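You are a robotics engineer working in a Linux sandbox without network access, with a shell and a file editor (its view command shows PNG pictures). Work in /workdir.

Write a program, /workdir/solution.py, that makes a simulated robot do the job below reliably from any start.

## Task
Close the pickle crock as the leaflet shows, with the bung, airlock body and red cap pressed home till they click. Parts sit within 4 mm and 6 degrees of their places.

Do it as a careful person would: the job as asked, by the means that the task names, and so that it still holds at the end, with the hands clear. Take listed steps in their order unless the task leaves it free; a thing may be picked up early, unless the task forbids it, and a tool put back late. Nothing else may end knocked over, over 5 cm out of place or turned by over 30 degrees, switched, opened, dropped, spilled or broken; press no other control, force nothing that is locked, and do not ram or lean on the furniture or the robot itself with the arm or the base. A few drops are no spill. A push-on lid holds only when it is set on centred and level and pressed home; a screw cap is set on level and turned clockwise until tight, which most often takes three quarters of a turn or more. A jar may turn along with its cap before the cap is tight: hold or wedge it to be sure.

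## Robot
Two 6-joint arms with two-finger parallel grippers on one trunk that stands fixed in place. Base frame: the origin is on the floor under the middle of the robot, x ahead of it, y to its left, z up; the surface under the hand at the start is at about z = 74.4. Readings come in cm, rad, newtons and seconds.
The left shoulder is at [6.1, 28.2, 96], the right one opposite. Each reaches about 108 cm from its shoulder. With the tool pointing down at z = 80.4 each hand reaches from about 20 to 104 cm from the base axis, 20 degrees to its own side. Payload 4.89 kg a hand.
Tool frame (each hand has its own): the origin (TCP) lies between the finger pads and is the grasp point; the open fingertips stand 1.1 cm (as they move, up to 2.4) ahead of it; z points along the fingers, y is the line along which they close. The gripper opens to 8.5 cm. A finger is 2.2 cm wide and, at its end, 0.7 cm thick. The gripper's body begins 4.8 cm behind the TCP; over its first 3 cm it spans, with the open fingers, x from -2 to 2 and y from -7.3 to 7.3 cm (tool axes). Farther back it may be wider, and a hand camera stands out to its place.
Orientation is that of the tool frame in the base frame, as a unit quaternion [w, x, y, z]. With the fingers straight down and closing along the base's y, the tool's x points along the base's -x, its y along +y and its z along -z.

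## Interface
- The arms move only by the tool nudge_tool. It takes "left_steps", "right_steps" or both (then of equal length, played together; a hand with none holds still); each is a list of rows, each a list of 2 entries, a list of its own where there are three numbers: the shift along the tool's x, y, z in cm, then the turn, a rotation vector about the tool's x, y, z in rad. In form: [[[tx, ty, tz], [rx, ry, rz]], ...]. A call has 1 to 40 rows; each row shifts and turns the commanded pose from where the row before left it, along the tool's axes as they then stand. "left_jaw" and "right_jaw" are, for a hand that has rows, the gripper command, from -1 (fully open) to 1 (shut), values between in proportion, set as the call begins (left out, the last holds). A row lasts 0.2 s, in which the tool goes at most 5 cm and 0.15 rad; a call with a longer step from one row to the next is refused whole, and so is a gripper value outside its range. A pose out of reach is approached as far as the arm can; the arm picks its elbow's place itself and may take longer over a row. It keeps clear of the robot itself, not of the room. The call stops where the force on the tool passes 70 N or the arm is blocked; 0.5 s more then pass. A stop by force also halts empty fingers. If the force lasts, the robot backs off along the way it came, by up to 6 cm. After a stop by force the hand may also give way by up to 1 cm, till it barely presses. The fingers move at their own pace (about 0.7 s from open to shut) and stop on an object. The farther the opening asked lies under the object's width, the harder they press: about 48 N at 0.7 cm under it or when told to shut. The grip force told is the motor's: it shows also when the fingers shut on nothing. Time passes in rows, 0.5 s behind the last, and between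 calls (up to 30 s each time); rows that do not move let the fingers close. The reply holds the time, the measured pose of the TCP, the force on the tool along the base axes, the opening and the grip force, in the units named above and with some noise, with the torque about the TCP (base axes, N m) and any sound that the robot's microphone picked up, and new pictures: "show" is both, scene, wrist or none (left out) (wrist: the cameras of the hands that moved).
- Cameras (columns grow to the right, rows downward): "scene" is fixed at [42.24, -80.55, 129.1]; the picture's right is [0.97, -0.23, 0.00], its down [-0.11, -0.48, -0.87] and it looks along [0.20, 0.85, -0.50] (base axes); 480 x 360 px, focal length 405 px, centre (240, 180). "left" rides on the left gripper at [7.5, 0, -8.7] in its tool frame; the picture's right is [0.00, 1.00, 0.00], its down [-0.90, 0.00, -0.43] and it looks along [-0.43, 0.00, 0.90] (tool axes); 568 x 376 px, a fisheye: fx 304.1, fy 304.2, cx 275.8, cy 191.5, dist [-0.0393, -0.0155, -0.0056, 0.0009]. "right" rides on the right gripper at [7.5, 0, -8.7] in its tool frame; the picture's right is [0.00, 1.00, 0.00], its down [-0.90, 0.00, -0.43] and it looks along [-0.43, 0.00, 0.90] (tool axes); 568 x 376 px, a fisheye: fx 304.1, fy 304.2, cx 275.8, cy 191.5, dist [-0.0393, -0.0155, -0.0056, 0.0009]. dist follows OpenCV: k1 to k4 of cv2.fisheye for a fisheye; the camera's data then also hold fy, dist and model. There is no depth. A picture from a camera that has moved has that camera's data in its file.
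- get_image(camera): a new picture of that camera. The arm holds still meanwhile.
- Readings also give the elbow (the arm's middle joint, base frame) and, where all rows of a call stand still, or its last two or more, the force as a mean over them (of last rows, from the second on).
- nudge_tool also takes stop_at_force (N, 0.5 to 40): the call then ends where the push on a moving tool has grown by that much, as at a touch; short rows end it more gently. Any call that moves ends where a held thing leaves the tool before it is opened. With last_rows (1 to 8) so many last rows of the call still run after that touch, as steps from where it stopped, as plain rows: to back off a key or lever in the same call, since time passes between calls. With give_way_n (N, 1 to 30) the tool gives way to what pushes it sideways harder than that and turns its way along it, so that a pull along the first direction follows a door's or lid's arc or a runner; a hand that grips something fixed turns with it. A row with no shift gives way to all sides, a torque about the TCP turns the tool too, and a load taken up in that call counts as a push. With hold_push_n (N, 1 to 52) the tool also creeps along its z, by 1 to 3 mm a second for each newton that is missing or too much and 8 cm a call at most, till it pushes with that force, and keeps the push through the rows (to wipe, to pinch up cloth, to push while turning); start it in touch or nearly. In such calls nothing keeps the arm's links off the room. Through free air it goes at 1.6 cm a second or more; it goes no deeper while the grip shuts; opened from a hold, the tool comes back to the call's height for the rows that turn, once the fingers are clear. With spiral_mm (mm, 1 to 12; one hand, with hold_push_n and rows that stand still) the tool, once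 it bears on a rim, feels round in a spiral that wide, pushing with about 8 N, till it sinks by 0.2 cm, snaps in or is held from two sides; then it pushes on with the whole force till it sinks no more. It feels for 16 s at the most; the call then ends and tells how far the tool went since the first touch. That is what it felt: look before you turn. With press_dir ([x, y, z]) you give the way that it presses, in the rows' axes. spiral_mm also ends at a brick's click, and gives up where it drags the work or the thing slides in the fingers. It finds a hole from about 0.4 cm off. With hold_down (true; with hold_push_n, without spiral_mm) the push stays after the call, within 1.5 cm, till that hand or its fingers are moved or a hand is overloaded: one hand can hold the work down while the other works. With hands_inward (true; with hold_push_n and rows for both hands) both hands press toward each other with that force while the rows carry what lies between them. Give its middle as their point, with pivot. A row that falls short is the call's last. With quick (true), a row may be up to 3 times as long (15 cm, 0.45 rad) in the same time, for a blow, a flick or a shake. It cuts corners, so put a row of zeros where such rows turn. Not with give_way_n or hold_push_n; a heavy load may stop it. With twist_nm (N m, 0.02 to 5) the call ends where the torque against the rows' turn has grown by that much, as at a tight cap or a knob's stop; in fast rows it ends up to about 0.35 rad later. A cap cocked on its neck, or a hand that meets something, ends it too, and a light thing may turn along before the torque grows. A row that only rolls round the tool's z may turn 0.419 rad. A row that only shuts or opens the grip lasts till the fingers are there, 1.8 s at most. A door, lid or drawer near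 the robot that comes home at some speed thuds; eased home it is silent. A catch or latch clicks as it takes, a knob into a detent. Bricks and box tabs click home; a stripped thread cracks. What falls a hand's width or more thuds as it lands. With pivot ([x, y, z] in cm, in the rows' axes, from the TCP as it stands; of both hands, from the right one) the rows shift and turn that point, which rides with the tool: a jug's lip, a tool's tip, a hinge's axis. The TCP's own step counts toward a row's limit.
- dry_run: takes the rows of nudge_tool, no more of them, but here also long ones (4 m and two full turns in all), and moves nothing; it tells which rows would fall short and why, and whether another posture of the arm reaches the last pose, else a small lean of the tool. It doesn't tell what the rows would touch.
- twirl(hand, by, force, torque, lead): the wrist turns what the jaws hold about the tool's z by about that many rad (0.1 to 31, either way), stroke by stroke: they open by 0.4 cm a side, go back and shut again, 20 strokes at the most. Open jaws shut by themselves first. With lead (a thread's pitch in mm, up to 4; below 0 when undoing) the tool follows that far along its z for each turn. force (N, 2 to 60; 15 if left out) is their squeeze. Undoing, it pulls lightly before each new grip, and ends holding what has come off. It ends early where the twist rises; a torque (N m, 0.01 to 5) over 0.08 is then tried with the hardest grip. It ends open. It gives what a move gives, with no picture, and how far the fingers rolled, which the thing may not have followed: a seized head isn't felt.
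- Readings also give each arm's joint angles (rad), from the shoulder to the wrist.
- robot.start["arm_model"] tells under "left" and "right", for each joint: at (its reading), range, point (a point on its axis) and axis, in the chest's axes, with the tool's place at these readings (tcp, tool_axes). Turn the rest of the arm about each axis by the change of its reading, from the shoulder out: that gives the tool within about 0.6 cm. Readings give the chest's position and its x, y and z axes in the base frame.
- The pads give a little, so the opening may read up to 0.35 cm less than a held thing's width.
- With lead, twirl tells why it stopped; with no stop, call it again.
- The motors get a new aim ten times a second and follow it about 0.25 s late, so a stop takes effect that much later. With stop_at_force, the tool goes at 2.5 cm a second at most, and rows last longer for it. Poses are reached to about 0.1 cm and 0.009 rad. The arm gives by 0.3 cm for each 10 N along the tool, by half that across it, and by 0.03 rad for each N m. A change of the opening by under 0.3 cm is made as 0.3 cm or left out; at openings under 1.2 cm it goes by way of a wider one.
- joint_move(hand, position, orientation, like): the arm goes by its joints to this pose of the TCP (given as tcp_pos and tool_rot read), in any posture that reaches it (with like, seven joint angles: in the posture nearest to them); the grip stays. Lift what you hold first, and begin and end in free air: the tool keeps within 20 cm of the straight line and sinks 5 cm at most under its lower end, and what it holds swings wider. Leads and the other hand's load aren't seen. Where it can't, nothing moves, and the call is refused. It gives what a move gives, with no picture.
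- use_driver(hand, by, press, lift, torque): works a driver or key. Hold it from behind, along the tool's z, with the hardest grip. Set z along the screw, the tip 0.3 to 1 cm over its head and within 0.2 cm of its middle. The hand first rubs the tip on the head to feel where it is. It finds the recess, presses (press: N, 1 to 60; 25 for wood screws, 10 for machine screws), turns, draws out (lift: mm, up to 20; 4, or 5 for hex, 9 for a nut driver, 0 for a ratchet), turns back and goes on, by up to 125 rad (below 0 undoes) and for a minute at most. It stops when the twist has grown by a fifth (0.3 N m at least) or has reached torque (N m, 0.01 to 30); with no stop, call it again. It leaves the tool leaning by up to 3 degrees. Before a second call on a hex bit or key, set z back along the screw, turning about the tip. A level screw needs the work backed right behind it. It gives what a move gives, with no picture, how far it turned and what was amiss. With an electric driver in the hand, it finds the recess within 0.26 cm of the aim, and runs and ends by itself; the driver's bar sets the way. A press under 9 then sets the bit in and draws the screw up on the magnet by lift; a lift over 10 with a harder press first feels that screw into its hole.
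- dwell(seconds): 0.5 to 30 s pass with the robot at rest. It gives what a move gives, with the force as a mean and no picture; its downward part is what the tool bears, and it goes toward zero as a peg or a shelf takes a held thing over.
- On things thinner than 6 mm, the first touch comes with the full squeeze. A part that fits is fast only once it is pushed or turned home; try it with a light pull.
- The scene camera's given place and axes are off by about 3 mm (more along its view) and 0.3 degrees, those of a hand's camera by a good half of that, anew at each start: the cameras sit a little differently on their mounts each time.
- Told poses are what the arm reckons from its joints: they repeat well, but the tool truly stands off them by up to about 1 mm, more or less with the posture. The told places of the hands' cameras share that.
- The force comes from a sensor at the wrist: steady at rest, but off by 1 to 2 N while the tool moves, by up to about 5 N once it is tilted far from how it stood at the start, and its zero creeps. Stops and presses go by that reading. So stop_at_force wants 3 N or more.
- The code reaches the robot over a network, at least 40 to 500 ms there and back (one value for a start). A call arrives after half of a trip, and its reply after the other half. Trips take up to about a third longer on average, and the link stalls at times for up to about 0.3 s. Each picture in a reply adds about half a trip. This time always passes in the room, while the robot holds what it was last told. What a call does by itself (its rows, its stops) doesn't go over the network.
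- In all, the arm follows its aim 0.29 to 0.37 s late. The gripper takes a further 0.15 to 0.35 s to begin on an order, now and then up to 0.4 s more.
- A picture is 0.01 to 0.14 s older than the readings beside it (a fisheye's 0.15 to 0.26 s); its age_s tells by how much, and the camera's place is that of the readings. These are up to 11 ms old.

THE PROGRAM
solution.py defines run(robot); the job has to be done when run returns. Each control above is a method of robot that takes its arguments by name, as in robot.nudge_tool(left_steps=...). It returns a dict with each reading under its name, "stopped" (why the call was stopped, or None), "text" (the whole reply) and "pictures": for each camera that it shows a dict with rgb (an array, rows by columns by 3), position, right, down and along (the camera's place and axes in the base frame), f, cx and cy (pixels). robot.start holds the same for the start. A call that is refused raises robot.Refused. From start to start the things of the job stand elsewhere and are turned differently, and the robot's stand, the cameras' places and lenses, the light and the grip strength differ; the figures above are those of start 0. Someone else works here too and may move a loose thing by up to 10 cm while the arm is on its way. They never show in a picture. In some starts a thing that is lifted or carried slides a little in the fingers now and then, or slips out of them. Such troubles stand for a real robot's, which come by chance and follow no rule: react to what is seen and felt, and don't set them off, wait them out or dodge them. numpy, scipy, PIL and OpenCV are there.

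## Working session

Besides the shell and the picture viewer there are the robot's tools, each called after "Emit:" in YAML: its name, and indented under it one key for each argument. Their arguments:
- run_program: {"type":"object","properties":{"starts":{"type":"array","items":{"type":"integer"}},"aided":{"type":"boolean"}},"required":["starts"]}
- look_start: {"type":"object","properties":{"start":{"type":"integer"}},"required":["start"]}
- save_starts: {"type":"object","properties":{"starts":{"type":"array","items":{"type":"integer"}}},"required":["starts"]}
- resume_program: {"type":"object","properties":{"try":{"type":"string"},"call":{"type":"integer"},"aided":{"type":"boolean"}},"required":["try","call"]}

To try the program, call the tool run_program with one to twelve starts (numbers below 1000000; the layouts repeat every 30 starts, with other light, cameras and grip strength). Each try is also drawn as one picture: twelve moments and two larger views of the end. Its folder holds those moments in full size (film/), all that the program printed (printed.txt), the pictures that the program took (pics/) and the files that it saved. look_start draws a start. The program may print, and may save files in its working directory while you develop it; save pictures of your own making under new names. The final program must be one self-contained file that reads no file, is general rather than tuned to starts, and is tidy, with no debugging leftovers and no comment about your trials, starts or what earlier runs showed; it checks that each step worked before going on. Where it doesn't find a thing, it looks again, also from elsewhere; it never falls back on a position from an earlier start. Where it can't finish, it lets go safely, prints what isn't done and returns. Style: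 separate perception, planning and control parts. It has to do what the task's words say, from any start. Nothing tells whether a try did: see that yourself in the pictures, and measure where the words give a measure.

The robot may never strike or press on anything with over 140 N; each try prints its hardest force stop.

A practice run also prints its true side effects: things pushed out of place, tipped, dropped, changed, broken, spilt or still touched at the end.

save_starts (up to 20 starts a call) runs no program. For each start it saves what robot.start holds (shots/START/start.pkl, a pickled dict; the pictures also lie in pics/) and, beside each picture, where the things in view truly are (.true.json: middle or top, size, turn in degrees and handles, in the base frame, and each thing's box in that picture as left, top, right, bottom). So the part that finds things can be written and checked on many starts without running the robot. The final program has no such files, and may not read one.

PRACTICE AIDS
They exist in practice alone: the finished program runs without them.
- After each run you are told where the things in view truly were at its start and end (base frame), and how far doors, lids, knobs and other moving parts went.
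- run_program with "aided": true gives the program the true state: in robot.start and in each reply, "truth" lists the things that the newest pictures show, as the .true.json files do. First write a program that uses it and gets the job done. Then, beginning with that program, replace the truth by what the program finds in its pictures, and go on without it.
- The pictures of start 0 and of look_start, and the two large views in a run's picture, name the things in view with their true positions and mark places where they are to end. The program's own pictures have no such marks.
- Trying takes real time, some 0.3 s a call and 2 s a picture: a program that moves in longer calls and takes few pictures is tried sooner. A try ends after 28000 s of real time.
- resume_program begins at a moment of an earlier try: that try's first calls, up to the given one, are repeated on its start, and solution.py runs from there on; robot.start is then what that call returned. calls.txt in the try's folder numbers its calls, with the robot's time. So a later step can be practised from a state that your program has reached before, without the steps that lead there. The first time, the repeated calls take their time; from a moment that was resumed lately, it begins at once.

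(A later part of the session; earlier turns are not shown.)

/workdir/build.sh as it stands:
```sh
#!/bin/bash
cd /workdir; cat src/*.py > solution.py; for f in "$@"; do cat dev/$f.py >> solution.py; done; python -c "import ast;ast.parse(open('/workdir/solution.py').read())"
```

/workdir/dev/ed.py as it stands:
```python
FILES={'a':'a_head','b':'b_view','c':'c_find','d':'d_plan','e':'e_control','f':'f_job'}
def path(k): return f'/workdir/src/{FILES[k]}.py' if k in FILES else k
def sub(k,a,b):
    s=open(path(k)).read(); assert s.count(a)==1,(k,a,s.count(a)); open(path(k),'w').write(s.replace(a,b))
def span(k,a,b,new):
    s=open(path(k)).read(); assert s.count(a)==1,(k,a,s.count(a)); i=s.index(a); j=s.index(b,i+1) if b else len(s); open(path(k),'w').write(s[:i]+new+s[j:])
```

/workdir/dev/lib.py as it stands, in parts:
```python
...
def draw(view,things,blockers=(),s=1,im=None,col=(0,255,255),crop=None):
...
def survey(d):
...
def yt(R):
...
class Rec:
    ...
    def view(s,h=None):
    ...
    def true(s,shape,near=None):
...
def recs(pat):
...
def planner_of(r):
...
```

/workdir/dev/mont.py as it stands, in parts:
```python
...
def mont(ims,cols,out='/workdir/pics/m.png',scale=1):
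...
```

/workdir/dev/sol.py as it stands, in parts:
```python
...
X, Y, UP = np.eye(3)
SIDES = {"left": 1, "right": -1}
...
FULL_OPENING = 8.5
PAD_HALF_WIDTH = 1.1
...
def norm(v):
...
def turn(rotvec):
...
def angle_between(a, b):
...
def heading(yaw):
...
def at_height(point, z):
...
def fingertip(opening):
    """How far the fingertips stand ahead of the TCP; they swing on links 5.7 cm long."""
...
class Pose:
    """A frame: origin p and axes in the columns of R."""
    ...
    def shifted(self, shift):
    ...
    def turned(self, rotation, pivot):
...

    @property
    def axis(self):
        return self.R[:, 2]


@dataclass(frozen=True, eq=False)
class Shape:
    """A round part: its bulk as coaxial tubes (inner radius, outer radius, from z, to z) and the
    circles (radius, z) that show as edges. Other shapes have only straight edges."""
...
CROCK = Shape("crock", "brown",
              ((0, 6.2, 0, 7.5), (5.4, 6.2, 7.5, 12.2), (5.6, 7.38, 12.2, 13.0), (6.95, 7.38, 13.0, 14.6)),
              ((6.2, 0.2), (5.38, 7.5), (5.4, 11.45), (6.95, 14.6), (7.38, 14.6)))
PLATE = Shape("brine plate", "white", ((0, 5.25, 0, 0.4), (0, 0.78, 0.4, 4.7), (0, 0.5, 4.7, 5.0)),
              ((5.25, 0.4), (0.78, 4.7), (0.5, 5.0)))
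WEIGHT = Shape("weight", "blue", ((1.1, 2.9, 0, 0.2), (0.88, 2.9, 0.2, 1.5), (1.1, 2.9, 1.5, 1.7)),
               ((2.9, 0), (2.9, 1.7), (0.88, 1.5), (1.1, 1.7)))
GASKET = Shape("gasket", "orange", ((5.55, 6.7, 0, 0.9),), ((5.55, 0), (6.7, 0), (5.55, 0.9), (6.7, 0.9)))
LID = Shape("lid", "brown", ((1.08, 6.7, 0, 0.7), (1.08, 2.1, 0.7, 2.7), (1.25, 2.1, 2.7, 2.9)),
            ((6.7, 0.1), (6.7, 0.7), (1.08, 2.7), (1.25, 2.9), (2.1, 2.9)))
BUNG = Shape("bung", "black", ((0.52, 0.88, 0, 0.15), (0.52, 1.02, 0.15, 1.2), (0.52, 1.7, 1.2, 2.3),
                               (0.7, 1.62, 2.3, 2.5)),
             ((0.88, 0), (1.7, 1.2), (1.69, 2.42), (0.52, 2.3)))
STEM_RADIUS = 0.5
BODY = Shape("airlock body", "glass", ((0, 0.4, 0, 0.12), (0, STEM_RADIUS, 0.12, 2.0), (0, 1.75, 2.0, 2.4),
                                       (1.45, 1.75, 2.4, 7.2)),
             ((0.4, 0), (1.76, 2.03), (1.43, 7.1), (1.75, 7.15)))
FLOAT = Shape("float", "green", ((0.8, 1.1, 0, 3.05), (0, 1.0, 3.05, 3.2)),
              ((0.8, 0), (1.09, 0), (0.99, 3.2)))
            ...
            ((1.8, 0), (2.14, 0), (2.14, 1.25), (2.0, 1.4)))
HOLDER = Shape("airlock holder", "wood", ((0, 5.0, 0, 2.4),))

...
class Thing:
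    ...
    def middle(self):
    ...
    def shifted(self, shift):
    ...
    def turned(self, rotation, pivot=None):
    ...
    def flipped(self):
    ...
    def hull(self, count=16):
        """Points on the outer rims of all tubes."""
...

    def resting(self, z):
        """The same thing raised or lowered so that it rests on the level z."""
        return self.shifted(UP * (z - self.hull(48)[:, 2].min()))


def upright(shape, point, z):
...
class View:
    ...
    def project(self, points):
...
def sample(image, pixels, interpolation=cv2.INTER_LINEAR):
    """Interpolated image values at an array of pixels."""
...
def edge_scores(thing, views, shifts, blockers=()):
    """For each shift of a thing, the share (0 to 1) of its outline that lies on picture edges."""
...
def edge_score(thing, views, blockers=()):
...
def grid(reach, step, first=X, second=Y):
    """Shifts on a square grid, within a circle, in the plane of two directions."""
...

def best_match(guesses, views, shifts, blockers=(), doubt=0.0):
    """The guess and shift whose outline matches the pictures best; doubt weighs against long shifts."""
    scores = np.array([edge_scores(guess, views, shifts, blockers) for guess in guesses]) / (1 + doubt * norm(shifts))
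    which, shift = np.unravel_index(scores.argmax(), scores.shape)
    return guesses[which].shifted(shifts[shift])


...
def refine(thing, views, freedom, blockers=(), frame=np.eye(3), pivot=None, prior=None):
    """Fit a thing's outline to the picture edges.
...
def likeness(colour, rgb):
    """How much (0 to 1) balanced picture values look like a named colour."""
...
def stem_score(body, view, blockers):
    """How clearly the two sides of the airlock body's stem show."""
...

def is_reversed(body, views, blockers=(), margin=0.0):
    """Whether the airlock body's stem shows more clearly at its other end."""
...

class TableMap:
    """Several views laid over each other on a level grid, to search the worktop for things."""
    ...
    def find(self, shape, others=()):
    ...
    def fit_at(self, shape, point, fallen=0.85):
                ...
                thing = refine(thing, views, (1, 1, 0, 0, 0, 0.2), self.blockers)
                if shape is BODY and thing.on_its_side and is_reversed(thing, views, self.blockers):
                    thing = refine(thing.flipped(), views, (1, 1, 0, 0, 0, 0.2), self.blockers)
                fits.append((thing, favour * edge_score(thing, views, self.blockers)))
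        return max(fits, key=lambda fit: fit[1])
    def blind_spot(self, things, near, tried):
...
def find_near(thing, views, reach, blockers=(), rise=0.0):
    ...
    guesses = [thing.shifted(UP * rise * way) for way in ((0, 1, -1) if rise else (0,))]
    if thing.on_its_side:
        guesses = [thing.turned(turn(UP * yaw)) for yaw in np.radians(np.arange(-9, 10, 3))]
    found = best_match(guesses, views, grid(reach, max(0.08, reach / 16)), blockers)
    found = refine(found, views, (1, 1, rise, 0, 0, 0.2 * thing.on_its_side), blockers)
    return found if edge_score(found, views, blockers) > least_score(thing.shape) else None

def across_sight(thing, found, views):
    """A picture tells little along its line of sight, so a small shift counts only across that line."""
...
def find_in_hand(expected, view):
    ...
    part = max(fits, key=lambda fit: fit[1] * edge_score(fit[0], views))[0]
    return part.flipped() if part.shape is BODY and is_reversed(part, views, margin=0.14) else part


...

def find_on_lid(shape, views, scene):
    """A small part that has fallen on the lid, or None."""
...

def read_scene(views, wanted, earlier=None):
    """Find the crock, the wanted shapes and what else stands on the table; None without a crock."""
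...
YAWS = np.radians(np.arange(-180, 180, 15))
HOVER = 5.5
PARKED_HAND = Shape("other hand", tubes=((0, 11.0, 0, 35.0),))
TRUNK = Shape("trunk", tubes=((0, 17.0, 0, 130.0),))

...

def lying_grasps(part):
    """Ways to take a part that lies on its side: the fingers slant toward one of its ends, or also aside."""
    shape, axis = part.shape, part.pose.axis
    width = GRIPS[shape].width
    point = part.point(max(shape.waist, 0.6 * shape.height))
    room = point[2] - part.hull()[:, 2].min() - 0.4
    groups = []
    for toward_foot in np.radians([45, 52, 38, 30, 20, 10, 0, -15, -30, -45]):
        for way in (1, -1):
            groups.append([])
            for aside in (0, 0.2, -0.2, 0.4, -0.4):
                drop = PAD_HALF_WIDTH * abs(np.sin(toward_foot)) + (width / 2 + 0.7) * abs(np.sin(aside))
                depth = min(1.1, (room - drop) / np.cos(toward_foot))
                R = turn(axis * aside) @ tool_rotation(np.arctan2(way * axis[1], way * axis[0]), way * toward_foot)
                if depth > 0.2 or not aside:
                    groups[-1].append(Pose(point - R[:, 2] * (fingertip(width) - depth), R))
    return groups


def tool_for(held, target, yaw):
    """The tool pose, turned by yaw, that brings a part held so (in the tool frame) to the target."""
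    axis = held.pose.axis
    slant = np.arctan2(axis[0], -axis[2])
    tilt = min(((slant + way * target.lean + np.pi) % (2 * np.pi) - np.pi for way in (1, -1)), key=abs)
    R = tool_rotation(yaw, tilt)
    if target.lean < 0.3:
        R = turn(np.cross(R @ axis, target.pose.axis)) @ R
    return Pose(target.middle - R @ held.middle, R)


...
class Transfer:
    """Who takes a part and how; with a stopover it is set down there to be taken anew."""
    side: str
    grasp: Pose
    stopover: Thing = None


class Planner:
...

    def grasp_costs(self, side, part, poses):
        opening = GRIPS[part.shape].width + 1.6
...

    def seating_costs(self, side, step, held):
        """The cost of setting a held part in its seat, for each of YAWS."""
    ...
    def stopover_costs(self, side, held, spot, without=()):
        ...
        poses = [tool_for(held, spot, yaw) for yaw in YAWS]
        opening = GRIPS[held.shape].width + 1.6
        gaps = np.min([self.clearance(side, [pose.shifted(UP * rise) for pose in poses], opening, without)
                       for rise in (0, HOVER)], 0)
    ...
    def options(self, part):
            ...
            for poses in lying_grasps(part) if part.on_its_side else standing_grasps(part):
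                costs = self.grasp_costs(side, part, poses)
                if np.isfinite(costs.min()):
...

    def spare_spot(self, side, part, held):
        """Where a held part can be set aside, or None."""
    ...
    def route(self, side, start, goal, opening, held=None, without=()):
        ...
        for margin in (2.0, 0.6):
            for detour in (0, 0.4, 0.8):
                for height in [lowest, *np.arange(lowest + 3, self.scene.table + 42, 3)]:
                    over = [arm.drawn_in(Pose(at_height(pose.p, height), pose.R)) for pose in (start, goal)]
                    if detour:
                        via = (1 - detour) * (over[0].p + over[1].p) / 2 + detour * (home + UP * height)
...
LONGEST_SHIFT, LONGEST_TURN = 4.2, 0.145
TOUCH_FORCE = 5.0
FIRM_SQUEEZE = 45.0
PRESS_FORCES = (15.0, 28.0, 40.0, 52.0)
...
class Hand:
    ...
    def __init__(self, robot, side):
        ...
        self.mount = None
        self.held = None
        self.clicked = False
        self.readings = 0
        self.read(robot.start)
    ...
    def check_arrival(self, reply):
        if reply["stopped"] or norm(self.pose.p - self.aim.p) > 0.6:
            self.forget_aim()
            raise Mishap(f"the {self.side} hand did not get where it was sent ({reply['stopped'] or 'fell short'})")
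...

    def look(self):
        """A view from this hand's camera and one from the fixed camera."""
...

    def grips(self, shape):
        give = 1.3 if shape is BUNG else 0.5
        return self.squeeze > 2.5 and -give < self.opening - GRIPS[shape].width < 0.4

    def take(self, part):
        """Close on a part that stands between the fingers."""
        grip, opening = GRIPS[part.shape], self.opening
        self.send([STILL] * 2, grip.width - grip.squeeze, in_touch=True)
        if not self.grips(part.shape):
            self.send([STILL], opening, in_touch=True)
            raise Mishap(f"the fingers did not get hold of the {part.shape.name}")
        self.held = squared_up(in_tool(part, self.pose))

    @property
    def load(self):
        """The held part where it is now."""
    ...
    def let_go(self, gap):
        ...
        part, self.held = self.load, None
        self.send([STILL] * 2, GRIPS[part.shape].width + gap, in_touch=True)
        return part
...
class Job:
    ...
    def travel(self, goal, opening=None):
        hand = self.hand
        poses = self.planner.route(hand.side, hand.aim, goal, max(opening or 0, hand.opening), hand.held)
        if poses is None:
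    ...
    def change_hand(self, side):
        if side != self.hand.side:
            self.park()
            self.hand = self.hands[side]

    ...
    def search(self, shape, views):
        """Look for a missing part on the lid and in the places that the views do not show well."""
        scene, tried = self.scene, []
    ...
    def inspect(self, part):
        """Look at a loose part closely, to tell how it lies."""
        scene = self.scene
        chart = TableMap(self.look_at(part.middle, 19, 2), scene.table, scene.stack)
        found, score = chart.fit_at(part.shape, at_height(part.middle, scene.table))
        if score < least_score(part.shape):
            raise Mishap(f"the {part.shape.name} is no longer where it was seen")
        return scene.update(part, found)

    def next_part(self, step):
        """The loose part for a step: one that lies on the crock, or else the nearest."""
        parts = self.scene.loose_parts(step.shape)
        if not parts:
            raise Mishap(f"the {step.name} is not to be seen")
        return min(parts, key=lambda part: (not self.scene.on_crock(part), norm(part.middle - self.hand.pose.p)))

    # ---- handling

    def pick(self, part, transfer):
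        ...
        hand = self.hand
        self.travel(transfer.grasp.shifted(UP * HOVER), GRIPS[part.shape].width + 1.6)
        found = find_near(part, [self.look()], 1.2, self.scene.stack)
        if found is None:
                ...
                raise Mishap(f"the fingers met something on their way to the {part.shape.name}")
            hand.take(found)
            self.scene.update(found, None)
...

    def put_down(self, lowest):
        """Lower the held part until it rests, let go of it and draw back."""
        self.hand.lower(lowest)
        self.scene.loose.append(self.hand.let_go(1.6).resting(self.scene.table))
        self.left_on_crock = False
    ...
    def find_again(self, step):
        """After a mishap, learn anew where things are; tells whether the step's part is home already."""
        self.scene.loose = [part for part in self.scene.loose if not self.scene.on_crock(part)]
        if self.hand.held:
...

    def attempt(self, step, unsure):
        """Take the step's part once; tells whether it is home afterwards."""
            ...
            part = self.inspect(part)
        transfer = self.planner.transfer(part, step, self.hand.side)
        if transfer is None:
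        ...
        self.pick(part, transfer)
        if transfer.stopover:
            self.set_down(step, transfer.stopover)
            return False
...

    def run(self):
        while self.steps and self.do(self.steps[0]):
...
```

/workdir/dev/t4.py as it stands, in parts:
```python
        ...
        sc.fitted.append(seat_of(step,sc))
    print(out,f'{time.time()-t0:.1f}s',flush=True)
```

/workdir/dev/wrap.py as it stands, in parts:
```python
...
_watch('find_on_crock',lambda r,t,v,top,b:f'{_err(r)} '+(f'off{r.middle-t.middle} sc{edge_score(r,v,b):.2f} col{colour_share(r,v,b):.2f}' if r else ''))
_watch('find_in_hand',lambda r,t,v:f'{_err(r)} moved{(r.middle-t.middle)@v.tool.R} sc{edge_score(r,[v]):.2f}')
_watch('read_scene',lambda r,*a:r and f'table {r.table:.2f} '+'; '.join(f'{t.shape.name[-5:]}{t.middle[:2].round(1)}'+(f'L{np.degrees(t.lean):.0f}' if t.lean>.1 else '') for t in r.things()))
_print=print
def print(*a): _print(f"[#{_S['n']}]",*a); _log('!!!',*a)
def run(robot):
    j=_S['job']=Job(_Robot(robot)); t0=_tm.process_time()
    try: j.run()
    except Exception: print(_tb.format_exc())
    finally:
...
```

```bash
cd /workdir/dev && cat > /tmp/p.py <<'E'
from ed import *
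# ---------- perception
sub('b','''def best_match(guesses, views, shifts, blockers=(), doubt=0.0):
    """The guess and shift whose outline matches the pictures best; doubt weighs against long shifts."""
    scores = np.array([edge_scores(guess, views, shifts, blockers) for guess in guesses]) / (1 + doubt * norm(shifts))
    which, shift = np.unravel_index(scores.argmax(), scores.shape)
    return guesses[which].shifted(shifts[shift])
''','''def matches(guesses, views, shifts, blockers=(), doubt=0.0):
    """Each guess, shifted so that its outline matches the pictures, best first; doubt weighs against long shifts."""
    scores = np.array([edge_scores(guess, views, shifts, blockers) for guess in guesses]) / (1 + doubt * norm(shifts))
    return [guesses[k].shifted(shifts[scores[k].argmax()]) for k in np.argsort(-scores.max(1), kind="stable")]


def best_match(guesses, views, shifts, blockers=(), doubt=0.0):
    return matches(guesses, views, shifts, blockers, doubt)[0]
''')
sub('c','''def across_sight(''','''def fit_freely(shape, middle, views, blockers):
    """The best fit of a part whose middle lies near a point, however it leans, with its score."""
    standing = upright(shape, middle, middle[2] - shape.height / 2)
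    leans = np.linspace(0, np.pi, 11) if shape.radius < 5 else np.linspace(0, 0.75, 6)
    guesses = [standing.turned(turn(heading(yaw) * lean)) for lean in leans
               for yaw in np.linspace(0, 2 * np.pi, int(20 * np.sin(lean)) + 1, endpoint=False)]
    shifts = np.concatenate([grid(1.25, 0.25) + UP * rise for rise in np.arange(-1.2, 1.3, 0.4)])
    parts = matches(guesses, views, shifts, blockers)[:10]
    for _ in range(2):
        parts = [refine(part, views, (1, 1, 1, 0.3, 0.3, 0.3), blockers) for part in parts]
    return max(((part, edge_score(part, views, blockers)) for part in parts), key=lambda fit: fit[1])


def across_sight(''')
E
PYTHONPATH=. python /tmp/p.py
cat > b7.py <<'E'
from lib import *
ims=[]
for pat in sys.argv[1:]:
  A=recs(pat); seen=set()
  for a,b in zip(A,A[1:]):
    if 'inspect' in a.who and 'inspect' in b.who and a.d==b.d:
        sh=[s.shape for s in STEPS if s.name==a.step][0]
        P=[p for p in a.loose if p.shape is sh]; p=min(P,key=lambda p:norm(p.middle-a.view().tool.p)); t=a.true(sh,p.middle)
        if t is None: continue
        key=(a.d,tuple(t['centre']))
        if key in seen or (sh is BODY and 'all' not in pat): continue
        seen.add(key); V=[a.view(),b.view()]
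        f,sc=TableMap(V,a.table,a.stack).fit_at(sh,at_height(p.middle,a.table)); t0=time.time()
        g,sg=fit_freely(sh,f.middle+.5*UP,V,a.stack)
        print(a.d[-11:],a.n,sh.name,'tt',t['tilt'],f"| fit L{np.degrees(f.lean):.0f} e{norm(f.middle-t['centre']):.2f} {sc:.2f} | free L{np.degrees(g.lean):.0f} e{norm(g.middle-t['centre']):.2f} {sg:.2f} {time.time()-t0:.0f}s")
E
python b7.py '016*' '01[0234]*'
```

```text
/016_start0 39 weight tt 0 | fit L0 e0.08 0.45 | free L179 e0.26 0.52 3s
016_start11 128 bung tt 147 | fit L0 e0.74 0.22 | free L149 e0.12 0.41 2s
016_start11 226 bung tt 180 | fit L180 e0.13 0.34 | free L2 e1.16 0.44 2s
016_start11 244 bung tt 90 | fit L90 e0.13 0.33 | free L91 e0.19 0.38 2s
016_start13 31 weight tt 0 | fit L0 e0.12 0.49 | free L1 e0.21 0.53 3s
/016_start2 26 brine plate tt 0 | fit L0 e0.25 0.44 | free L0 e0.22 0.45 1s
/016_start2 81 weight tt 0 | fit L0 e0.13 0.48 | free L0 e0.27 0.54 2s
/016_start6 145 bung tt 60 | fit L57 e0.07 0.35 | free L109 e0.11 0.26 2s
/016_start9 45 weight tt 0 | fit L0 e0.12 0.42 | free L2 e0.29 0.48 2s
/016_start9 93 weight tt 0 | fit L0 e0.10 0.47 | free L178 e0.23 0.53 2s
/016_start9 237 weight tt 0 | fit L0 e0.14 0.49 | free L179 e0.24 0.55 3s
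/016_start9 477 weight tt 0 | fit L0 e0.09 0.44 | free L1 e0.27 0.51 3s
/010_start0 146 float tt 180 | fit L180 e0.08 0.41 | free L179 e0.07 0.48 2s
/010_start0 163 float tt 89 | fit L90 e0.15 0.22 | free L88 e0.34 0.35 2s
010_start13 76 lid tt 0 | fit L0 e0.11 0.48 | free L0 e0.06 0.49 2s
/010_start4 19 brine plate tt 0 | fit L0 e0.06 0.48 | free L0 e0.07 0.48 1s
012_start10 119 bung tt 0 | fit L0 e0.17 0.64 | free L1 e0.14 0.64 2s
/012_start5 58 gasket tt 0 | fit L0 e0.08 0.64 | free L0 e0.08 0.64 2s
/012_start7 64 gasket tt 0 | fit L0 e0.06 0.61 | free L1 e0.10 0.61 2s
/012_start8 66 gasket tt 0 | fit L0 e0.03 0.62 | free L1 e0.03 0.62 2s
013_start14 15 brine plate tt 0 | fit L0 e0.11 0.49 | free L0 e0.12 0.50 1s
013_start16 80 gasket tt 0 | fit L0 e0.08 0.64 | free L1 e0.10 0.65 2s
013_start16 95 gasket tt 0 | fit L0 e0.05 0.65 | free L1 e0.07 0.65 2s
013_start19 33 brine plate tt 0 | fit L0 e0.10 0.47 | free L0 e0.12 0.48 1s
013_start19 66 weight tt 0 | fit L0 e0.06 0.50 | free L178 e0.14 0.53 3s
013_start19 96 weight tt 0 | fit L0 e0.06 0.50 | free L0 e0.12 0.52 3s
013_start19 142 weight tt 0 | fit L0 e0.07 0.50 | free L2 e0.10 0.51 3s
013_start19 172 weight tt 0 | fit L0 e0.07 0.51 | free L178 e0.15 0.52 3s
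013_start19 202 weight tt 0 | fit L0 e0.10 0.49 | free L179 e0.20 0.55 3s
013_start19 232 weight tt 0 | fit L0 e0.07 0.50 | free L179 e0.19 0.54 3s
013_start19 262 weight tt 0 | fit L0 e0.08 0.49 | free L179 e0.14 0.52 3s
013_start19 322 weight tt 0 | fit L0 e0.07 0.49 | free L180 e0.21 0.56 3s
013_start22 30 weight tt 0 | fit L0 e0.11 0.49 | free L1 e0.19 0.50 3s
013_start22 289 bung tt 180 | fit L57 e57.23 0.15 | free L124 e58.03 0.18 2s
/013_start5 60 gasket tt 0 | fit L0 e0.10 0.62 | free L1 e0.11 0.63 2s
/013_start5 429 red cap tt 0 | fit L0 e0.08 0.47 | free L2 e0.06 0.48 3s
014_start16 101 bung tt 59 | fit L57 e0.06 0.46 | free L60 e0.06 0.57 2s
014_start22 51 weight tt 0 | fit L0 e0.12 0.47 | free L3 e0.29 0.52 3s
014_start22 72 weight tt 0 | fit L0 e0.14 0.52 | free L1 e0.19 0.52 3s
014_start29 40 weight tt 0 | fit L0 e0.11 0.48 | free L1 e0.21 0.51 3s
014_start29 88 gasket tt 0 | fit L0 e0.10 0.59 | free L2 e0.14 0.59 2s
/014_start4 51 weight tt 0 | fit L0 e0.10 0.48 | free L1 e0.24 0.54 3s
```

```bash
cd /workdir/dev && cat > /tmp/p.py <<'E'
from ed import *
sub('a','''((0.88, 0), (1.7, 1.2), (1.69, 2.42), (0.52, 2.3)))''','''((0.52, 0), (0.88, 0), (1.7, 1.2), (1.69, 2.42), (0.52, 2.3)))''')
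sub('a','''    def resting(self, z):
        """The same thing raised or lowered so that it rests on the level z."""
        return self.shifted(UP * (z - self.hull(48)[:, 2].min()))
''','''    @property
    def bottom(self):
        return self.hull(48)[:, 2].min()

    def resting(self, z):
        """The same thing raised or lowered so that it rests on the level z."""
        return self.shifted(UP * (z - self.bottom))
''')
sub('a','''HOLDER = Shape(''','''DISCS = (PLATE, GASKET, LID)
HOLDER = Shape(''')
sub('b','''def matches(''','''def spread_out(points, gap, count):
    """The first points that keep a gap between each other."""
    chosen = []
    for point in points:
        if len(chosen) < count and all(norm(point - earlier) > gap for earlier in chosen):
            chosen.append(point)
    return chosen


def matches(''')
span('c','def fit_freely','def across_sight','''def fit_freely(shape, middle, floor, views, blockers):
    """The best fit of a part near a point and above a floor, however it leans, with its score."""
    standing = upright(shape, middle, middle[2] - shape.height / 2)
    leans = np.arange(0, 0.8, 0.15) if shape in DISCS else np.pi / 10 * np.arange(6 if shape is WEIGHT else 11)
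    guesses = [standing.turned(turn(heading(yaw) * lean)) for lean in leans
               for yaw in np.linspace(0, 2 * np.pi, int(20 * np.sin(lean)) + 1, endpoint=False)]
    shifts = np.concatenate([grid(1.25, 0.25) + UP * rise for rise in np.arange(-1.2, 1.3, 0.4)])
    parts = matches(guesses, views, shifts, blockers)[:12]
    for _ in range(2):
        parts = [refine(part, views, (1, 1, 1, 0.3, 0.3, 0.3), blockers) for part in parts]
    return max(((part, edge_score(part, views, blockers) * (part.bottom > floor - 0.4)) for part in parts),
               key=lambda fit: fit[1])


''')
span('c','def find_on_lid','def read_scene','''def find_astray(shape, views, scene):
    """A part that has fallen in or on the crock somewhere beside its seat, or None."""
    crock = scene.crock
    bed = scene.fitted_part(LID) or scene.fitted_part(PLATE) or crock
    floor = bed.pose.p[2] + bed.shape.tubes[0][3]
    if shape in DISCS:
        on_rim = upright(shape, crock.middle, scene.table + CROCK.height)
        places = [best_match([on_rim], views, grid(9, 0.25), scene.stack).middle]
    else:
        places = at_height(crock.middle, floor + shape.radius) + grid(5.5, 0.5)
        places = places[footprint_gap(scene.fitted_part(shape) or upright(FLOAT, crock.middle, floor), places) > 0]
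        colour = np.min([sample(cv2.GaussianBlur(likeness(shape.colour, view.colours), (0, 0), 6 * shape.radius),
                                view.project(places)) for view in views], 0)
        places = spread_out(places[np.argsort(-colour)], 1.8, 4)
    part, score = max((fit_freely(shape, place, floor, views, scene.stack) for place in places), key=lambda fit: fit[1])
    return part, score, colour_share(part, views, scene.stack), showing_through(part, views, scene.stack)


''')
E
PYTHONPATH=. python /tmp/p.py
cat > b8.py <<'E'
from lib import *
ims=[]
for pat in sys.argv[1:]:
  A=recs(pat); seen=set()
  for a,b in zip(A,A[1:]):
    if 'again>look_at' in a.who and 'again>look_at' in b.who and a.d==b.d:
        sh=[s.shape for s in STEPS if s.name==a.step][0]
        t=a.true(sh,a.stack[0].middle+[3,-3,4]); there=t is not None and norm((t['centre']-a.stack[0].middle)[:2])<7.6
        key=(a.d,sh,there and tuple(t['centre']))
        if key in seen: continue
        seen.add(key); V=[a.view(),b.view()]; t0=time.time()
        g,sg,cs,th=find_astray(sh,V,planner_of(b).scene)
        print(a.d[-11:],a.n,sh.name,f"tt{t['tilt']} e{norm(g.middle-t['centre']):.2f}" if there else 'absent',f"| L{np.degrees(g.lean):.0f} sc{sg:.2f} col{cs:.2f} thr{th:.2f} {time.time()-t0:.0f}s")
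        if there and norm((t['centre']-a.stack[0].middle)[:2])>1: ims+=[draw(v,[g],a.stack,s=1.5 if sh in DISCS else 2.5,crop=300) for v in V]
if ims: mont(ims,4)
E
python b8.py '01[356]*'
```

```text
013_start22 116 bung absent | L57 sc0.17 col0.50 thr0.36 9s
015_start30 67 gasket tt9 e0.15 | L8 sc0.59 col0.98 thr0.27 2s
015_start31 67 gasket tt12 e0.11 | L13 sc0.54 col0.98 thr0.17 2s
015_start33 67 gasket tt9 e0.15 | L9 sc0.61 col0.98 thr0.15 2s
015_start33 100 lid tt5 e0.08 | L5 sc0.54 col0.99 thr0.06 2s
015_start33 136 bung tt0 e0.21 | L1 sc0.54 col0.98 thr0.12 10s
/016_start0 23 brine plate tt0 e6.25 | L17 sc0.19 col0.10 thr0.35 1s
/016_start0 55 weight tt0 e0.25 | L1 sc0.52 col0.98 thr0.03 7s
/016_start0 100 lid tt0 e0.11 | L1 sc0.46 col0.56 thr0.03 2s
016_start11 19 brine plate tt0 e5.83 | L18 sc0.24 col0.28 thr0.41 1s
016_start11 31 weight absent | L91 sc0.34 col0.00 thr0.32 5s
016_start11 118 bung absent | L146 sc0.17 col0.00 thr0.30 9s
016_start11 164 bung tt180 e0.10 | L179 sc0.39 col0.00 thr0.08 9s
016_start13 43 weight absent | L89 sc0.26 col0.00 thr0.23 5s
016_start13 144 bung absent | L37 sc0.20 col0.50 thr0.37 9s
/016_start2 71 weight tt117 e0.29 | L64 sc0.38 col0.67 thr0.09 6s
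/016_start6 19 brine plate tt0 e6.70 | L42 sc0.20 col0.08 thr0.32 1s
/016_start6 32 weight absent | L93 sc0.36 col0.00 thr0.39 5s
/016_start6 135 bung absent | L43 sc0.19 col0.76 thr0.36 9s
/016_start9 35 weight tt90 e0.17 | L90 sc0.37 col0.00 thr0.03 7s
```

View /workdir/pics/m.png

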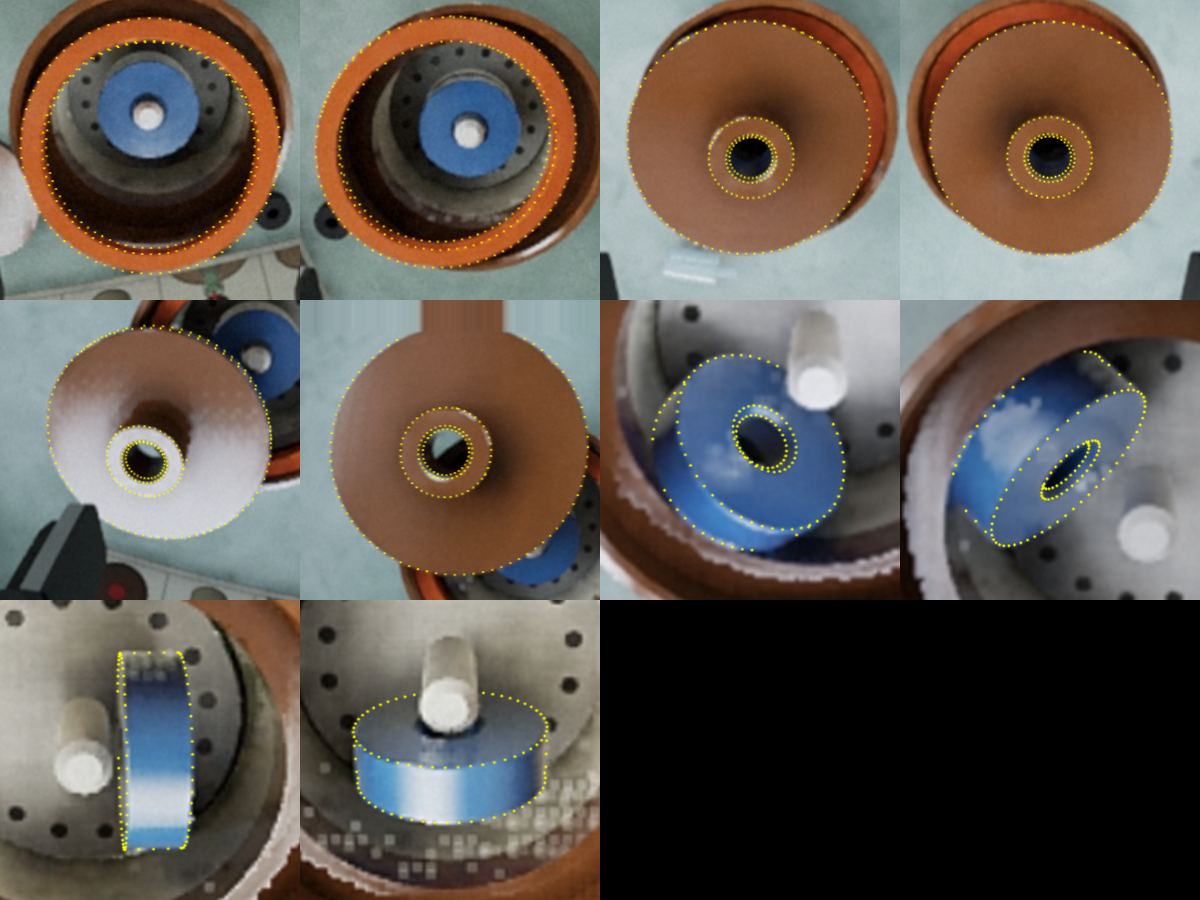

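```bash
cd /workdir/dev && cat > /tmp/p.py <<'E'
from ed import *
sub('c','''    part, score = max((fit_freely(shape, place, floor, views, scene.stack) for place in places), key=lambda fit: fit[1])
    return part, score, colour_share(part, views, scene.stack), showing_through(part, views, scene.stack)
''','''    fits = [fit_freely(shape, place, floor, views, scene.stack) for place in places]
    scores = [score - 0.55 * showing_through(part, views, scene.stack) for part, score in fits]
    return fits[np.argmax(scores)][0] if max(scores) > 0.21 else None


def find_closely(shape, point, views, scene):
    """How a part lies on the table near a point, possibly propped up on something; None if it is not there."""
    part, score = TableMap(views, scene.table, scene.stack).fit_at(shape, at_height(point, scene.table))
    if score < 1.5 * least_score(shape):
        propped, propped_score = fit_freely(shape, part.middle + 0.5 * UP, scene.table, views, scene.stack)
        if propped_score > max(1.5 * score, 0.3):
            return propped
    return part if score > least_score(shape) else None
''')
sub('c','''    return max(((part, edge_score(part, views, blockers) * (part.bottom > floor - 0.4)) for part in parts),
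               key=lambda fit: fit[1])
''','''    scores = [edge_score(part, views, blockers) * (part.bottom > floor - 0.4) for part in parts]
    return right_way_round(parts[np.argmax(scores)], views, blockers, 0.1), max(scores)
''')
span('c','def is_reversed','class TableMap','''def right_way_round(part, views, blockers=(), margin=0.0):
    """A part as it was fitted, or flipped if it is the airlock body and its stem shows better at the other end."""
    if part.shape is not BODY:
        return part
    gain = sum(stem_score(part.flipped(), view, blockers) - stem_score(part, view, blockers) for view in views)
    return part.flipped() if gain > margin else part


''')
sub('c','''                if shape is BODY and thing.on_its_side and is_reversed(thing, views, self.blockers):
                    thing = refine(thing.flipped(), views, (1, 1, 0, 0, 0, 0.2), self.blockers)
''','''                if thing.on_its_side:
                    thing = right_way_round(thing, views, self.blockers)
                    thing = refine(thing, views, (1, 1, 0, 0, 0, 0.2), self.blockers)
''')
sub('c','''    return part.flipped() if part.shape is BODY and is_reversed(part, views, margin=0.14) else part
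''','''    return right_way_round(part, views, margin=0.14)
''')
# ---------- planning
span('d','def lying_grasps','def tool_for','''def lying_grasps(part):
    """Ways to take a part that lies on its side, with the fingers slanting toward one of its ends."""
    shape, axis = part.shape, part.pose.axis
    point = part.point(max(shape.waist, 0.6 * shape.height))
    room = point[2] - part.bottom - 0.4
    groups = []
    for toward_foot in np.radians([45, 52, 38, 30, 20, 10, 0, -15, -30, -45]):
        depth = min(1.1, (room - PAD_HALF_WIDTH * abs(np.sin(toward_foot))) / np.cos(toward_foot))
        for way in (1, -1):
            R = tool_rotation(np.arctan2(way * axis[1], way * axis[0]), way * toward_foot)
            groups.append([Pose(point - R[:, 2] * (fingertip(GRIPS[shape].width) - depth), R)])
    return [] if GRIPS[shape].off_axis else groups


def pinches(part):
    """Makeshift holds on a part's middle or its top, however it lies: each a width with its tool poses."""
    hull = part.hull(32)
    for level in (max(part.middle[2] - 0.6, part.bottom + 0.4), hull[:, 2].max() - 0.9):
        bite = hull[hull[:, 2] > level]
        for yaw in YAWS:
            turned = bite @ turn(UP * yaw)
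            tip = at_height(turn(UP * yaw) @ (turned.min(0) + turned.max(0)) / 2, level)
            width = np.ptp(turned[:, 1])
            if width < FULL_OPENING - PINCH_PLAY:
                rotations = [tool_rotation(yaw, tilt) for tilt in (0, -0.3, 0.3, -0.55, 0.55)]
                yield width, [Pose(tip + UP * 0.6 * abs(R[2, 0]) - R[:, 2] * fingertip(width), R) for R in rotations]


''')
sub('d','''HOVER = 5.5
''','''HOVER = 5.5
GRASP_PLAY, PINCH_PLAY = 1.6, 0.9
''')
sub('d','''    """Who takes a part and how; with a stopover it is set down there to be taken anew."""
    side: str
    grasp: Pose
    stopover: Thing = None
''','''    """Who takes a part and how."""
    side: str
    grasp: Pose
    stopover: Thing = None  # where it is set down, to be taken anew
    pinch: float = 0.0      # the width of a makeshift hold
''')
span('d','    def grasp_costs','    def seating_costs','''    def grasp_costs(self, side, part, poses, opening):
        gaps = np.min([self.clearance(side, [pose.shifted(UP * rise) for pose in poses], opening, [part])
                       for rise in (0, HOVER / 2, HOVER)], 0)
        return self.awkwardness(side, poses, gaps) + [1.5 * angle_between(pose.axis, -UP) for pose in poses]

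''')
sub('d','''        opening = GRIPS[held.shape].width + 1.6
''','''        opening = GRIPS[held.shape].width + GRASP_PLAY
''')
sub('d','''self.grasp_costs(side, part, poses)''','''self.grasp_costs(side, part, poses, GRIPS[part.shape].width + GRASP_PLAY)''')
span('d','''        chosen = []
        for spot in spots''','    def spare_spot','''        return spread_out(spots[room > 2][np.argsort(cost[room > 2])], 6, 8)

    def by_stopover(self, part):
        """A transfer that leaves the part handier than it lies now, or None."""
        lean = np.pi / 2 if part.shape is BODY or part.lean > 2 else 0.0
        options = self.options(part)
        for place in self.free_spots(part):
            spot = upright(part.shape, place, 0).turned(turn(Y * lean)).resting(self.scene.table)
            costs = [cost + self.stopover_costs(side, in_tool(part, grasp), spot, [part]).min()
                     for cost, side, grasp in options]
            if costs and np.isfinite(min(costs)):
                return Transfer(*options[int(np.argmin(costs))][1:], spot)
        return None

    def by_pinch(self, part):
        """A transfer that takes a hemmed-in part, as it lies, to a free place; or None."""
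        options = []
        for side in SIDES:
            for width, poses in pinches(part):
                costs = self.grasp_costs(side, part, poses, width + PINCH_PLAY)
                grasp = poses[costs.argmin()]
                if np.isfinite(costs.min()):
                    options.append((costs.min() + width + 3 * grasp.p[2], side, grasp, width))
        spots = [part.shifted(place - part.middle).resting(self.scene.table) for place in self.free_spots(part)]
        for _, side, grasp, width in sorted(options, key=lambda option: option[0]):
            for spot in spots:
                release = grasp.shifted(spot.middle - part.middle)
                if np.isfinite(self.grasp_costs(side, part, [release], width + PINCH_PLAY)[0]):
                    return Transfer(side, grasp, spot, width)
        return None

    def transfer(self, part, step, busy):
        return self.direct(part, step, busy) or self.by_stopover(part) or self.by_pinch(part)

''')
sub('d','''            for detour in (0, 0.4, 0.8):
                for height in [lowest, *np.arange(lowest + 3, self.scene.table + 42, 3)]:
                    over = [arm.drawn_in(Pose(at_height(pose.p, height), pose.R)) for pose in (start, goal)]
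''','''            for back, detour in ((0, 0), (10, 0), (0, 0.4), (0, 0.8)):
                for height in [lowest, *np.arange(lowest + 3, self.scene.table + 42, 3)]:
                    over = [arm.drawn_in(Pose(at_height(pose.p - back * pose.axis, height), pose.R))
                            for pose in (start, goal)]
''')
# ---------- control
span('e','    def grips(','    @property','''    def grips(self, shape):
        give = 1.3 if shape is BUNG else 0.5
        return self.squeeze > 2.5 and max(self.width - give, 0.4) < self.opening < self.width + 0.4

    def take(self, part, makeshift):
        """Close on a part that lies between the fingers; a makeshift hold is as wide as it turns out."""
        grip, opening = GRIPS[part.shape], self.opening
        self.send([STILL] * 2, 0.0 if makeshift else grip.width - grip.squeeze, in_touch=True)
        self.width = self.opening if makeshift else grip.width
        if not self.grips(part.shape):
            self.send([STILL], opening, in_touch=True)
            raise Mishap(f"the fingers did not get hold of the {part.shape.name}")
        self.held = in_tool(part, self.pose) if makeshift else squared_up(in_tool(part, self.pose))

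''')
sub('e','GRIPS[part.shape].width + gap','self.width + gap')
sub('e','''        self.held = None
        self.clicked = False''','''        self.held = None
        self.width = 0.0
        self.clicked = False''')
sub('e','''        if reply["stopped"] or norm(self.pose.p - self.aim.p) > 0.6:
''','''        if not reply["stopped"] and norm(self.pose.p - self.aim.p) > ARRIVED:
            reply = self.send([STILL] * 3, in_touch=True)
        if reply["stopped"] or norm(self.pose.p - self.aim.p) > ARRIVED:
''')
sub('e','''TOUCH_FORCE = 5.0
''','''ARRIVED = 0.6
TOUCH_FORCE = 5.0
''')
# ---------- job
span('f','''        """Look for a missing part on the lid''','    def look(','''        """Look for a missing part in the places that the views do not show well."""
        scene, tried = self.scene, []
        chart = TableMap(views, scene.table, scene.stack)
        while len(tried) < MOST_SEARCHES and not scene.loose_parts(shape):
            tried.append(chart.blind_spot(scene.things(), scene.crock.middle, tried))
            chart = TableMap(chart.views + self.look_at(tried[-1], 28, 1), scene.table, scene.stack)
            scene.loose += filter(None, [chart.find(shape, scene.things())])

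''')
span('f','''        scene = self.scene
        chart = TableMap(self.look_at(part.middle, 19, 2)''','    def next_part','''        found = find_closely(part.shape, part.middle, self.look_at(part.middle, 19, 2), self.scene)
        if found is None:
            raise Mishap(f"the {part.shape.name} is no longer where it was seen")
        return self.scene.update(part, found)

''')
sub('f','''        self.travel(transfer.grasp.shifted(UP * HOVER), GRIPS[part.shape].width + 1.6)
''','''        opening = transfer.pinch + PINCH_PLAY if transfer.pinch else GRIPS[part.shape].width + GRASP_PLAY
        self.travel(transfer.grasp.shifted(UP * HOVER), opening)
''')
sub('f','hand.take(found)','hand.take(found, makeshift=transfer.pinch > 0)')
sub('f','self.hand.let_go(1.6)','self.hand.let_go(GRASP_PLAY)')
sub('f','''    def put_down(''','''    def pull_clear(self, spot):
        """Set the held part on the table without turning it."""
        pose = self.hand.aim.shifted(spot.middle - self.hand.load.middle)
        self.travel(pose.shifted(UP * HOVER / 2))
        self.put_down(pose.shifted(UP * -0.6))

    def put_down(''')
span('f','''        self.scene.loose = [part for part in self.scene.loose if not''','''        self.park()
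        views = self.survey()''','''        scene = self.scene
        if self.hand.held:
            self.set_aside(step)
        on_table = [part for part in scene.loose if not scene.on_crock(part)]
        if self.left_on_crock:
            scene.loose = list(on_table)
            views = self.look_at(seat_of(step, scene).middle, 24, 2)
            if self.check_seat(step, views):
                return True
            astray = find_astray(step.shape, views, scene)
            if astray:
                scene.loose = on_table + [astray]
            if len(scene.loose) > len(on_table):
                return False
''')
span('f','    def attempt(','''        transfer = self.planner.transfer''','''    def attempt(self, step, untouched):
        """Take the step's part once; tells whether it is home afterwards."""
        part = self.next_part(step)
        if not (untouched and part.lean < 0.1 or self.scene.on_crock(part)):
            part = self.inspect(part)
''')
span('f','''        if transfer.stopover:
''','    def run(self)','''        if transfer.pinch:
            self.pull_clear(transfer.stopover)
        elif transfer.stopover:
            self.set_down(step, transfer.stopover)
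        elif not self.check_seat(step, [self.fit(step)]):
            raise Mishap(f"the {step.name} does not sit right")
        return transfer.stopover is None

    def do(self, step):
        """Carry out a step, with new tries after mishaps; tells whether it is done."""
        self.left_on_crock = unsure = False
        for hand in self.hands.values():
            hand.clicked = False
        for earlier_tries in range(MOST_TRIES):
            try:
                if self.scene is None:
                    self.survey([self.robot.start])
                elif unsure and self.find_again(step):
                    return True
                if self.attempt(step, untouched=earlier_tries == 0):
                    return True
                unsure = False
            except Mishap as mishap:
                print(f"Looking again: {mishap}.")
                unsure = True
        return False

''')
sub('wrap.py',"_watch('find_in_hand'","""_watch('find_astray',lambda r,*a:_err(r))
_watch('find_closely',lambda r,s,p,v,sc:_err(r)+(f' sc{edge_score(r,v,sc.stack):.2f}' if r else ''))
_watch('find_in_hand'""")
sub('wrap.py',"""def print(*a): _print(f"[#{_S['n']}]",*a); _log('!!!',*a)""","""def print(*a):
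    _print(f"[#{_S['n']}]",*[str(x).replace('Looking again: ','') for x in a]); _log('!!!',*a)
    _S['msgs']=m=_S.get('msgs',[])+[a]
    if len(m)>3 and m[-4:]==[a]*4: raise SystemError('repeating')""")
sub('wrap.py',"""    except Exception: print(_tb.format_exc())""","""    except SystemError: _print('GAVE UP')
    except Exception: print(_tb.format_exc())""")
E
PYTHONPATH=. python /tmp/p.py
cat > b6.py <<'E'
from lib import *
for d,n,sh,astray in (('016_start11',246,BUNG,0),('016_start6',147,BUNG,0),('016_start9',37,WEIGHT,1),('016_start2',73,WEIGHT,1),('016_start0',102,LID,1),('016_start11',166,BUNG,1),('014_start22',-1,BODY,0)):
    A=recs(d); i=[r.n for r in A].index(n) if n>0 else len(A)-2
    P=planner_of(A[i+1-astray]); 
    if astray: p=find_astray(sh,[A[i-1].view(),A[i].view()],P.scene); P.scene.loose.append(p)
    else: p=P.scene.loose_parts(sh)[0]
    step=[s for s in STEPS if s.shape is sh][0]; t0=time.time()
    t=P.transfer(p,step,'left'); print(d,sh.name,f'L{np.degrees(p.lean):.0f} r{norm((p.middle-P.scene.crock.middle)[:2]):.1f}',t and (t.side,yt(t.grasp.R),t.stopover and t.stopover.middle,t.pinch,bool(P.route(t.side,parking(t.side),t.grasp.shifted(UP*HOVER),8.5))),f'{time.time()-t0:.1f}s')
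E
python b6.py
```

```text
016_start11 bung L90 r28.5 ('right', 'y-61 t-45', array([ 49.724, -27.467,  76.082]), 0.0, True) 0.5s
016_start6 bung L57 r8.0 ('right', 'y105 t-32', array([73.122, -3.026, 75.631]), np.float64(3.4681837343990125), True) 0.7s
016_start9 weight L90 r1.8 ('right', 'y60 t0', array([56.596, 20.969, 76.782]), np.float64(3.711179635817338), True) 0.7s
016_start2 weight L64 r3.4 ('left', 'y-60 t-32', array([ 58.007, -18.357,  76.977]), np.float64(4.087440077144571), True) 0.7s
016_start0 lid L1 r7.1 ('left', 'y45 t-1', None, 0.0, True) 0.3s
016_start11 bung L179 r0.1 ('right', 'y45 t-46', array([ 47.287, -19.868,  76.532]), 0.0, True) 0.8s
014_start22 airlock body L90 r11.1 ('left', 'y135 t-32', array([51.653, 34.626, 76.338]), np.float64(5.984101555054075), False) 1.3s
```

```bash
cd /workdir/dev && cat > /tmp/p.py <<'E'
from ed import *
span('d','''    for level in (max(part.middle[2] - 0.6''','''                rotations = [tool_rotation(yaw, tilt) for tilt in (0, -0.3, 0.3''','''    top = hull[:, 2].max()
    for level in (max(part.middle[2] - 0.6, part.bottom + 0.4), top - 1.1, top - 0.7):
        for yaw in YAWS + np.arctan2(part.pose.axis[1], part.pose.axis[0]):
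            turned = hull @ turn(UP * yaw)
            bite = turned[hull[:, 2] > level]
            tip = at_height(turn(UP * yaw) @ (bite.min(0) + bite.max(0)) / 2, level)
            width = np.ptp(bite[:, 1])
            if np.ptp(turned[:, 1]) - 0.3 < width < FULL_OPENING - PINCH_PLAY:
''')
sub('f','max(opening or 0, hand.opening)','opening or hand.opening')
sub('b6.py','8.5))',"(t.pinch+.9 if t.pinch else GRIPS[sh].width+1.6)))")
E
PYTHONPATH=. python /tmp/p.py; python b6.py
```

```text
016_start11 bung L90 r28.5 ('right', 'y-61 t-45', array([ 49.724, -27.467,  76.082]), 0.0, True) 0.5s
016_start6 bung L57 r8.0 ('right', 'y110 t-32', array([73.122, -3.026, 75.631]), np.float64(3.485024021936489), True) 0.8s
016_start9 weight L90 r1.8 ('right', 'y61 t-17', array([56.596, 20.969, 76.782]), np.float64(5.790946763759628), True) 0.5s
016_start2 weight L64 r3.4 None 0.4s
016_start0 lid L1 r7.1 ('left', 'y45 t-1', None, 0.0, True) 0.3s
016_start11 bung L179 r0.1 ('right', 'y45 t-46', array([ 47.287, -19.868,  76.532]), 0.0, True) 0.8s
014_start22 airlock body L90 r11.1 ('right', 'y129 t-32', array([ 66.653, -12.874,  76.338]), np.float64(5.6310889132455415), True) 0.9s
```

```bash
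cd /workdir/dev && cat > /tmp/p.py <<'E'
from ed import *
span('d','def pinches(part)','def tool_for','''def pinches(part):
    """Makeshift holds on a part however it lies, as (risk, width, tool poses); deep and narrow ones are safest."""
    hull = part.hull(32)
    top = hull[:, 2].max()
    for level in (max(part.middle[2] - 0.6, part.bottom + 0.4), top - 1.1, top - 0.7):
        for yaw in YAWS + np.arctan2(part.pose.axis[1], part.pose.axis[0]):
            turned = hull @ turn(UP * yaw)
            bite = turned[hull[:, 2] > level]
            tip = at_height(turn(UP * yaw) @ (bite.min(0) + bite.max(0)) / 2, level)
            width = np.ptp(bite[:, 1])
            taper = np.ptp(turned[:, 1]) - width
            poses = [Pose(tip + UP * 0.6 * abs(R[2, 0]) - R[:, 2] * fingertip(width), R)
                     for R in (tool_rotation(yaw, tilt) for tilt in (0, -0.3, 0.3, -0.55, 0.55))
                     if width < FULL_OPENING - PINCH_PLAY]
            if poses:
                yield width + 10 * taper - 3 * (top - level), width, poses


''')
span('d','''            for width, poses in pinches(part):''','''        spots = [part.shifted(place''','''            for risk, width, poses in pinches(part):
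                costs = self.grasp_costs(side, part, poses, width + PINCH_PLAY)
                if np.isfinite(costs.min()):
                    options.append((costs.min() + risk, side, poses[costs.argmin()], width))
''')
E
PYTHONPATH=. python /tmp/p.py; python b6.py | cut -c1-150
cat > f1.py <<'E'
SALT=1
FAULTS={'bung':['flip','none'],'body':['drop'],'float':['drop'],'cap':['drop','flip']}
E
cd .. && ./build.sh wrap inject f1
```

```text
016_start11 bung L90 r28.5 ('right', 'y-61 t-45', array([ 49.724, -27.467,  76.082]), 0.0, True) 0.5s
016_start6 bung L57 r8.0 ('right', 'y110 t-32', array([73.122, -3.026, 75.631]), np.float64(3.485024021936489), True) 1.2s
016_start9 weight L90 r1.8 ('right', 'y61 t-17', array([56.596, 20.969, 76.782]), np.float64(5.790946763759628), True) 1.0s
016_start2 weight L64 r3.4 ('left', 'y-69 t-32', array([ 58.007, -18.357,  76.977]), np.float64(3.6769538226409253), True) 1.0s
016_start0 lid L1 r7.1 ('left', 'y45 t-1', None, 0.0, True) 0.3s
016_start11 bung L179 r0.1 ('right', 'y45 t-46', array([ 47.287, -19.868,  76.532]), 0.0, True) 0.8s
014_start22 airlock body L90 r11.1 ('right', 'y129 t-32', array([ 66.653, -12.874,  76.338]), np.float64(5.6310889132455415), True) 1.3s
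```

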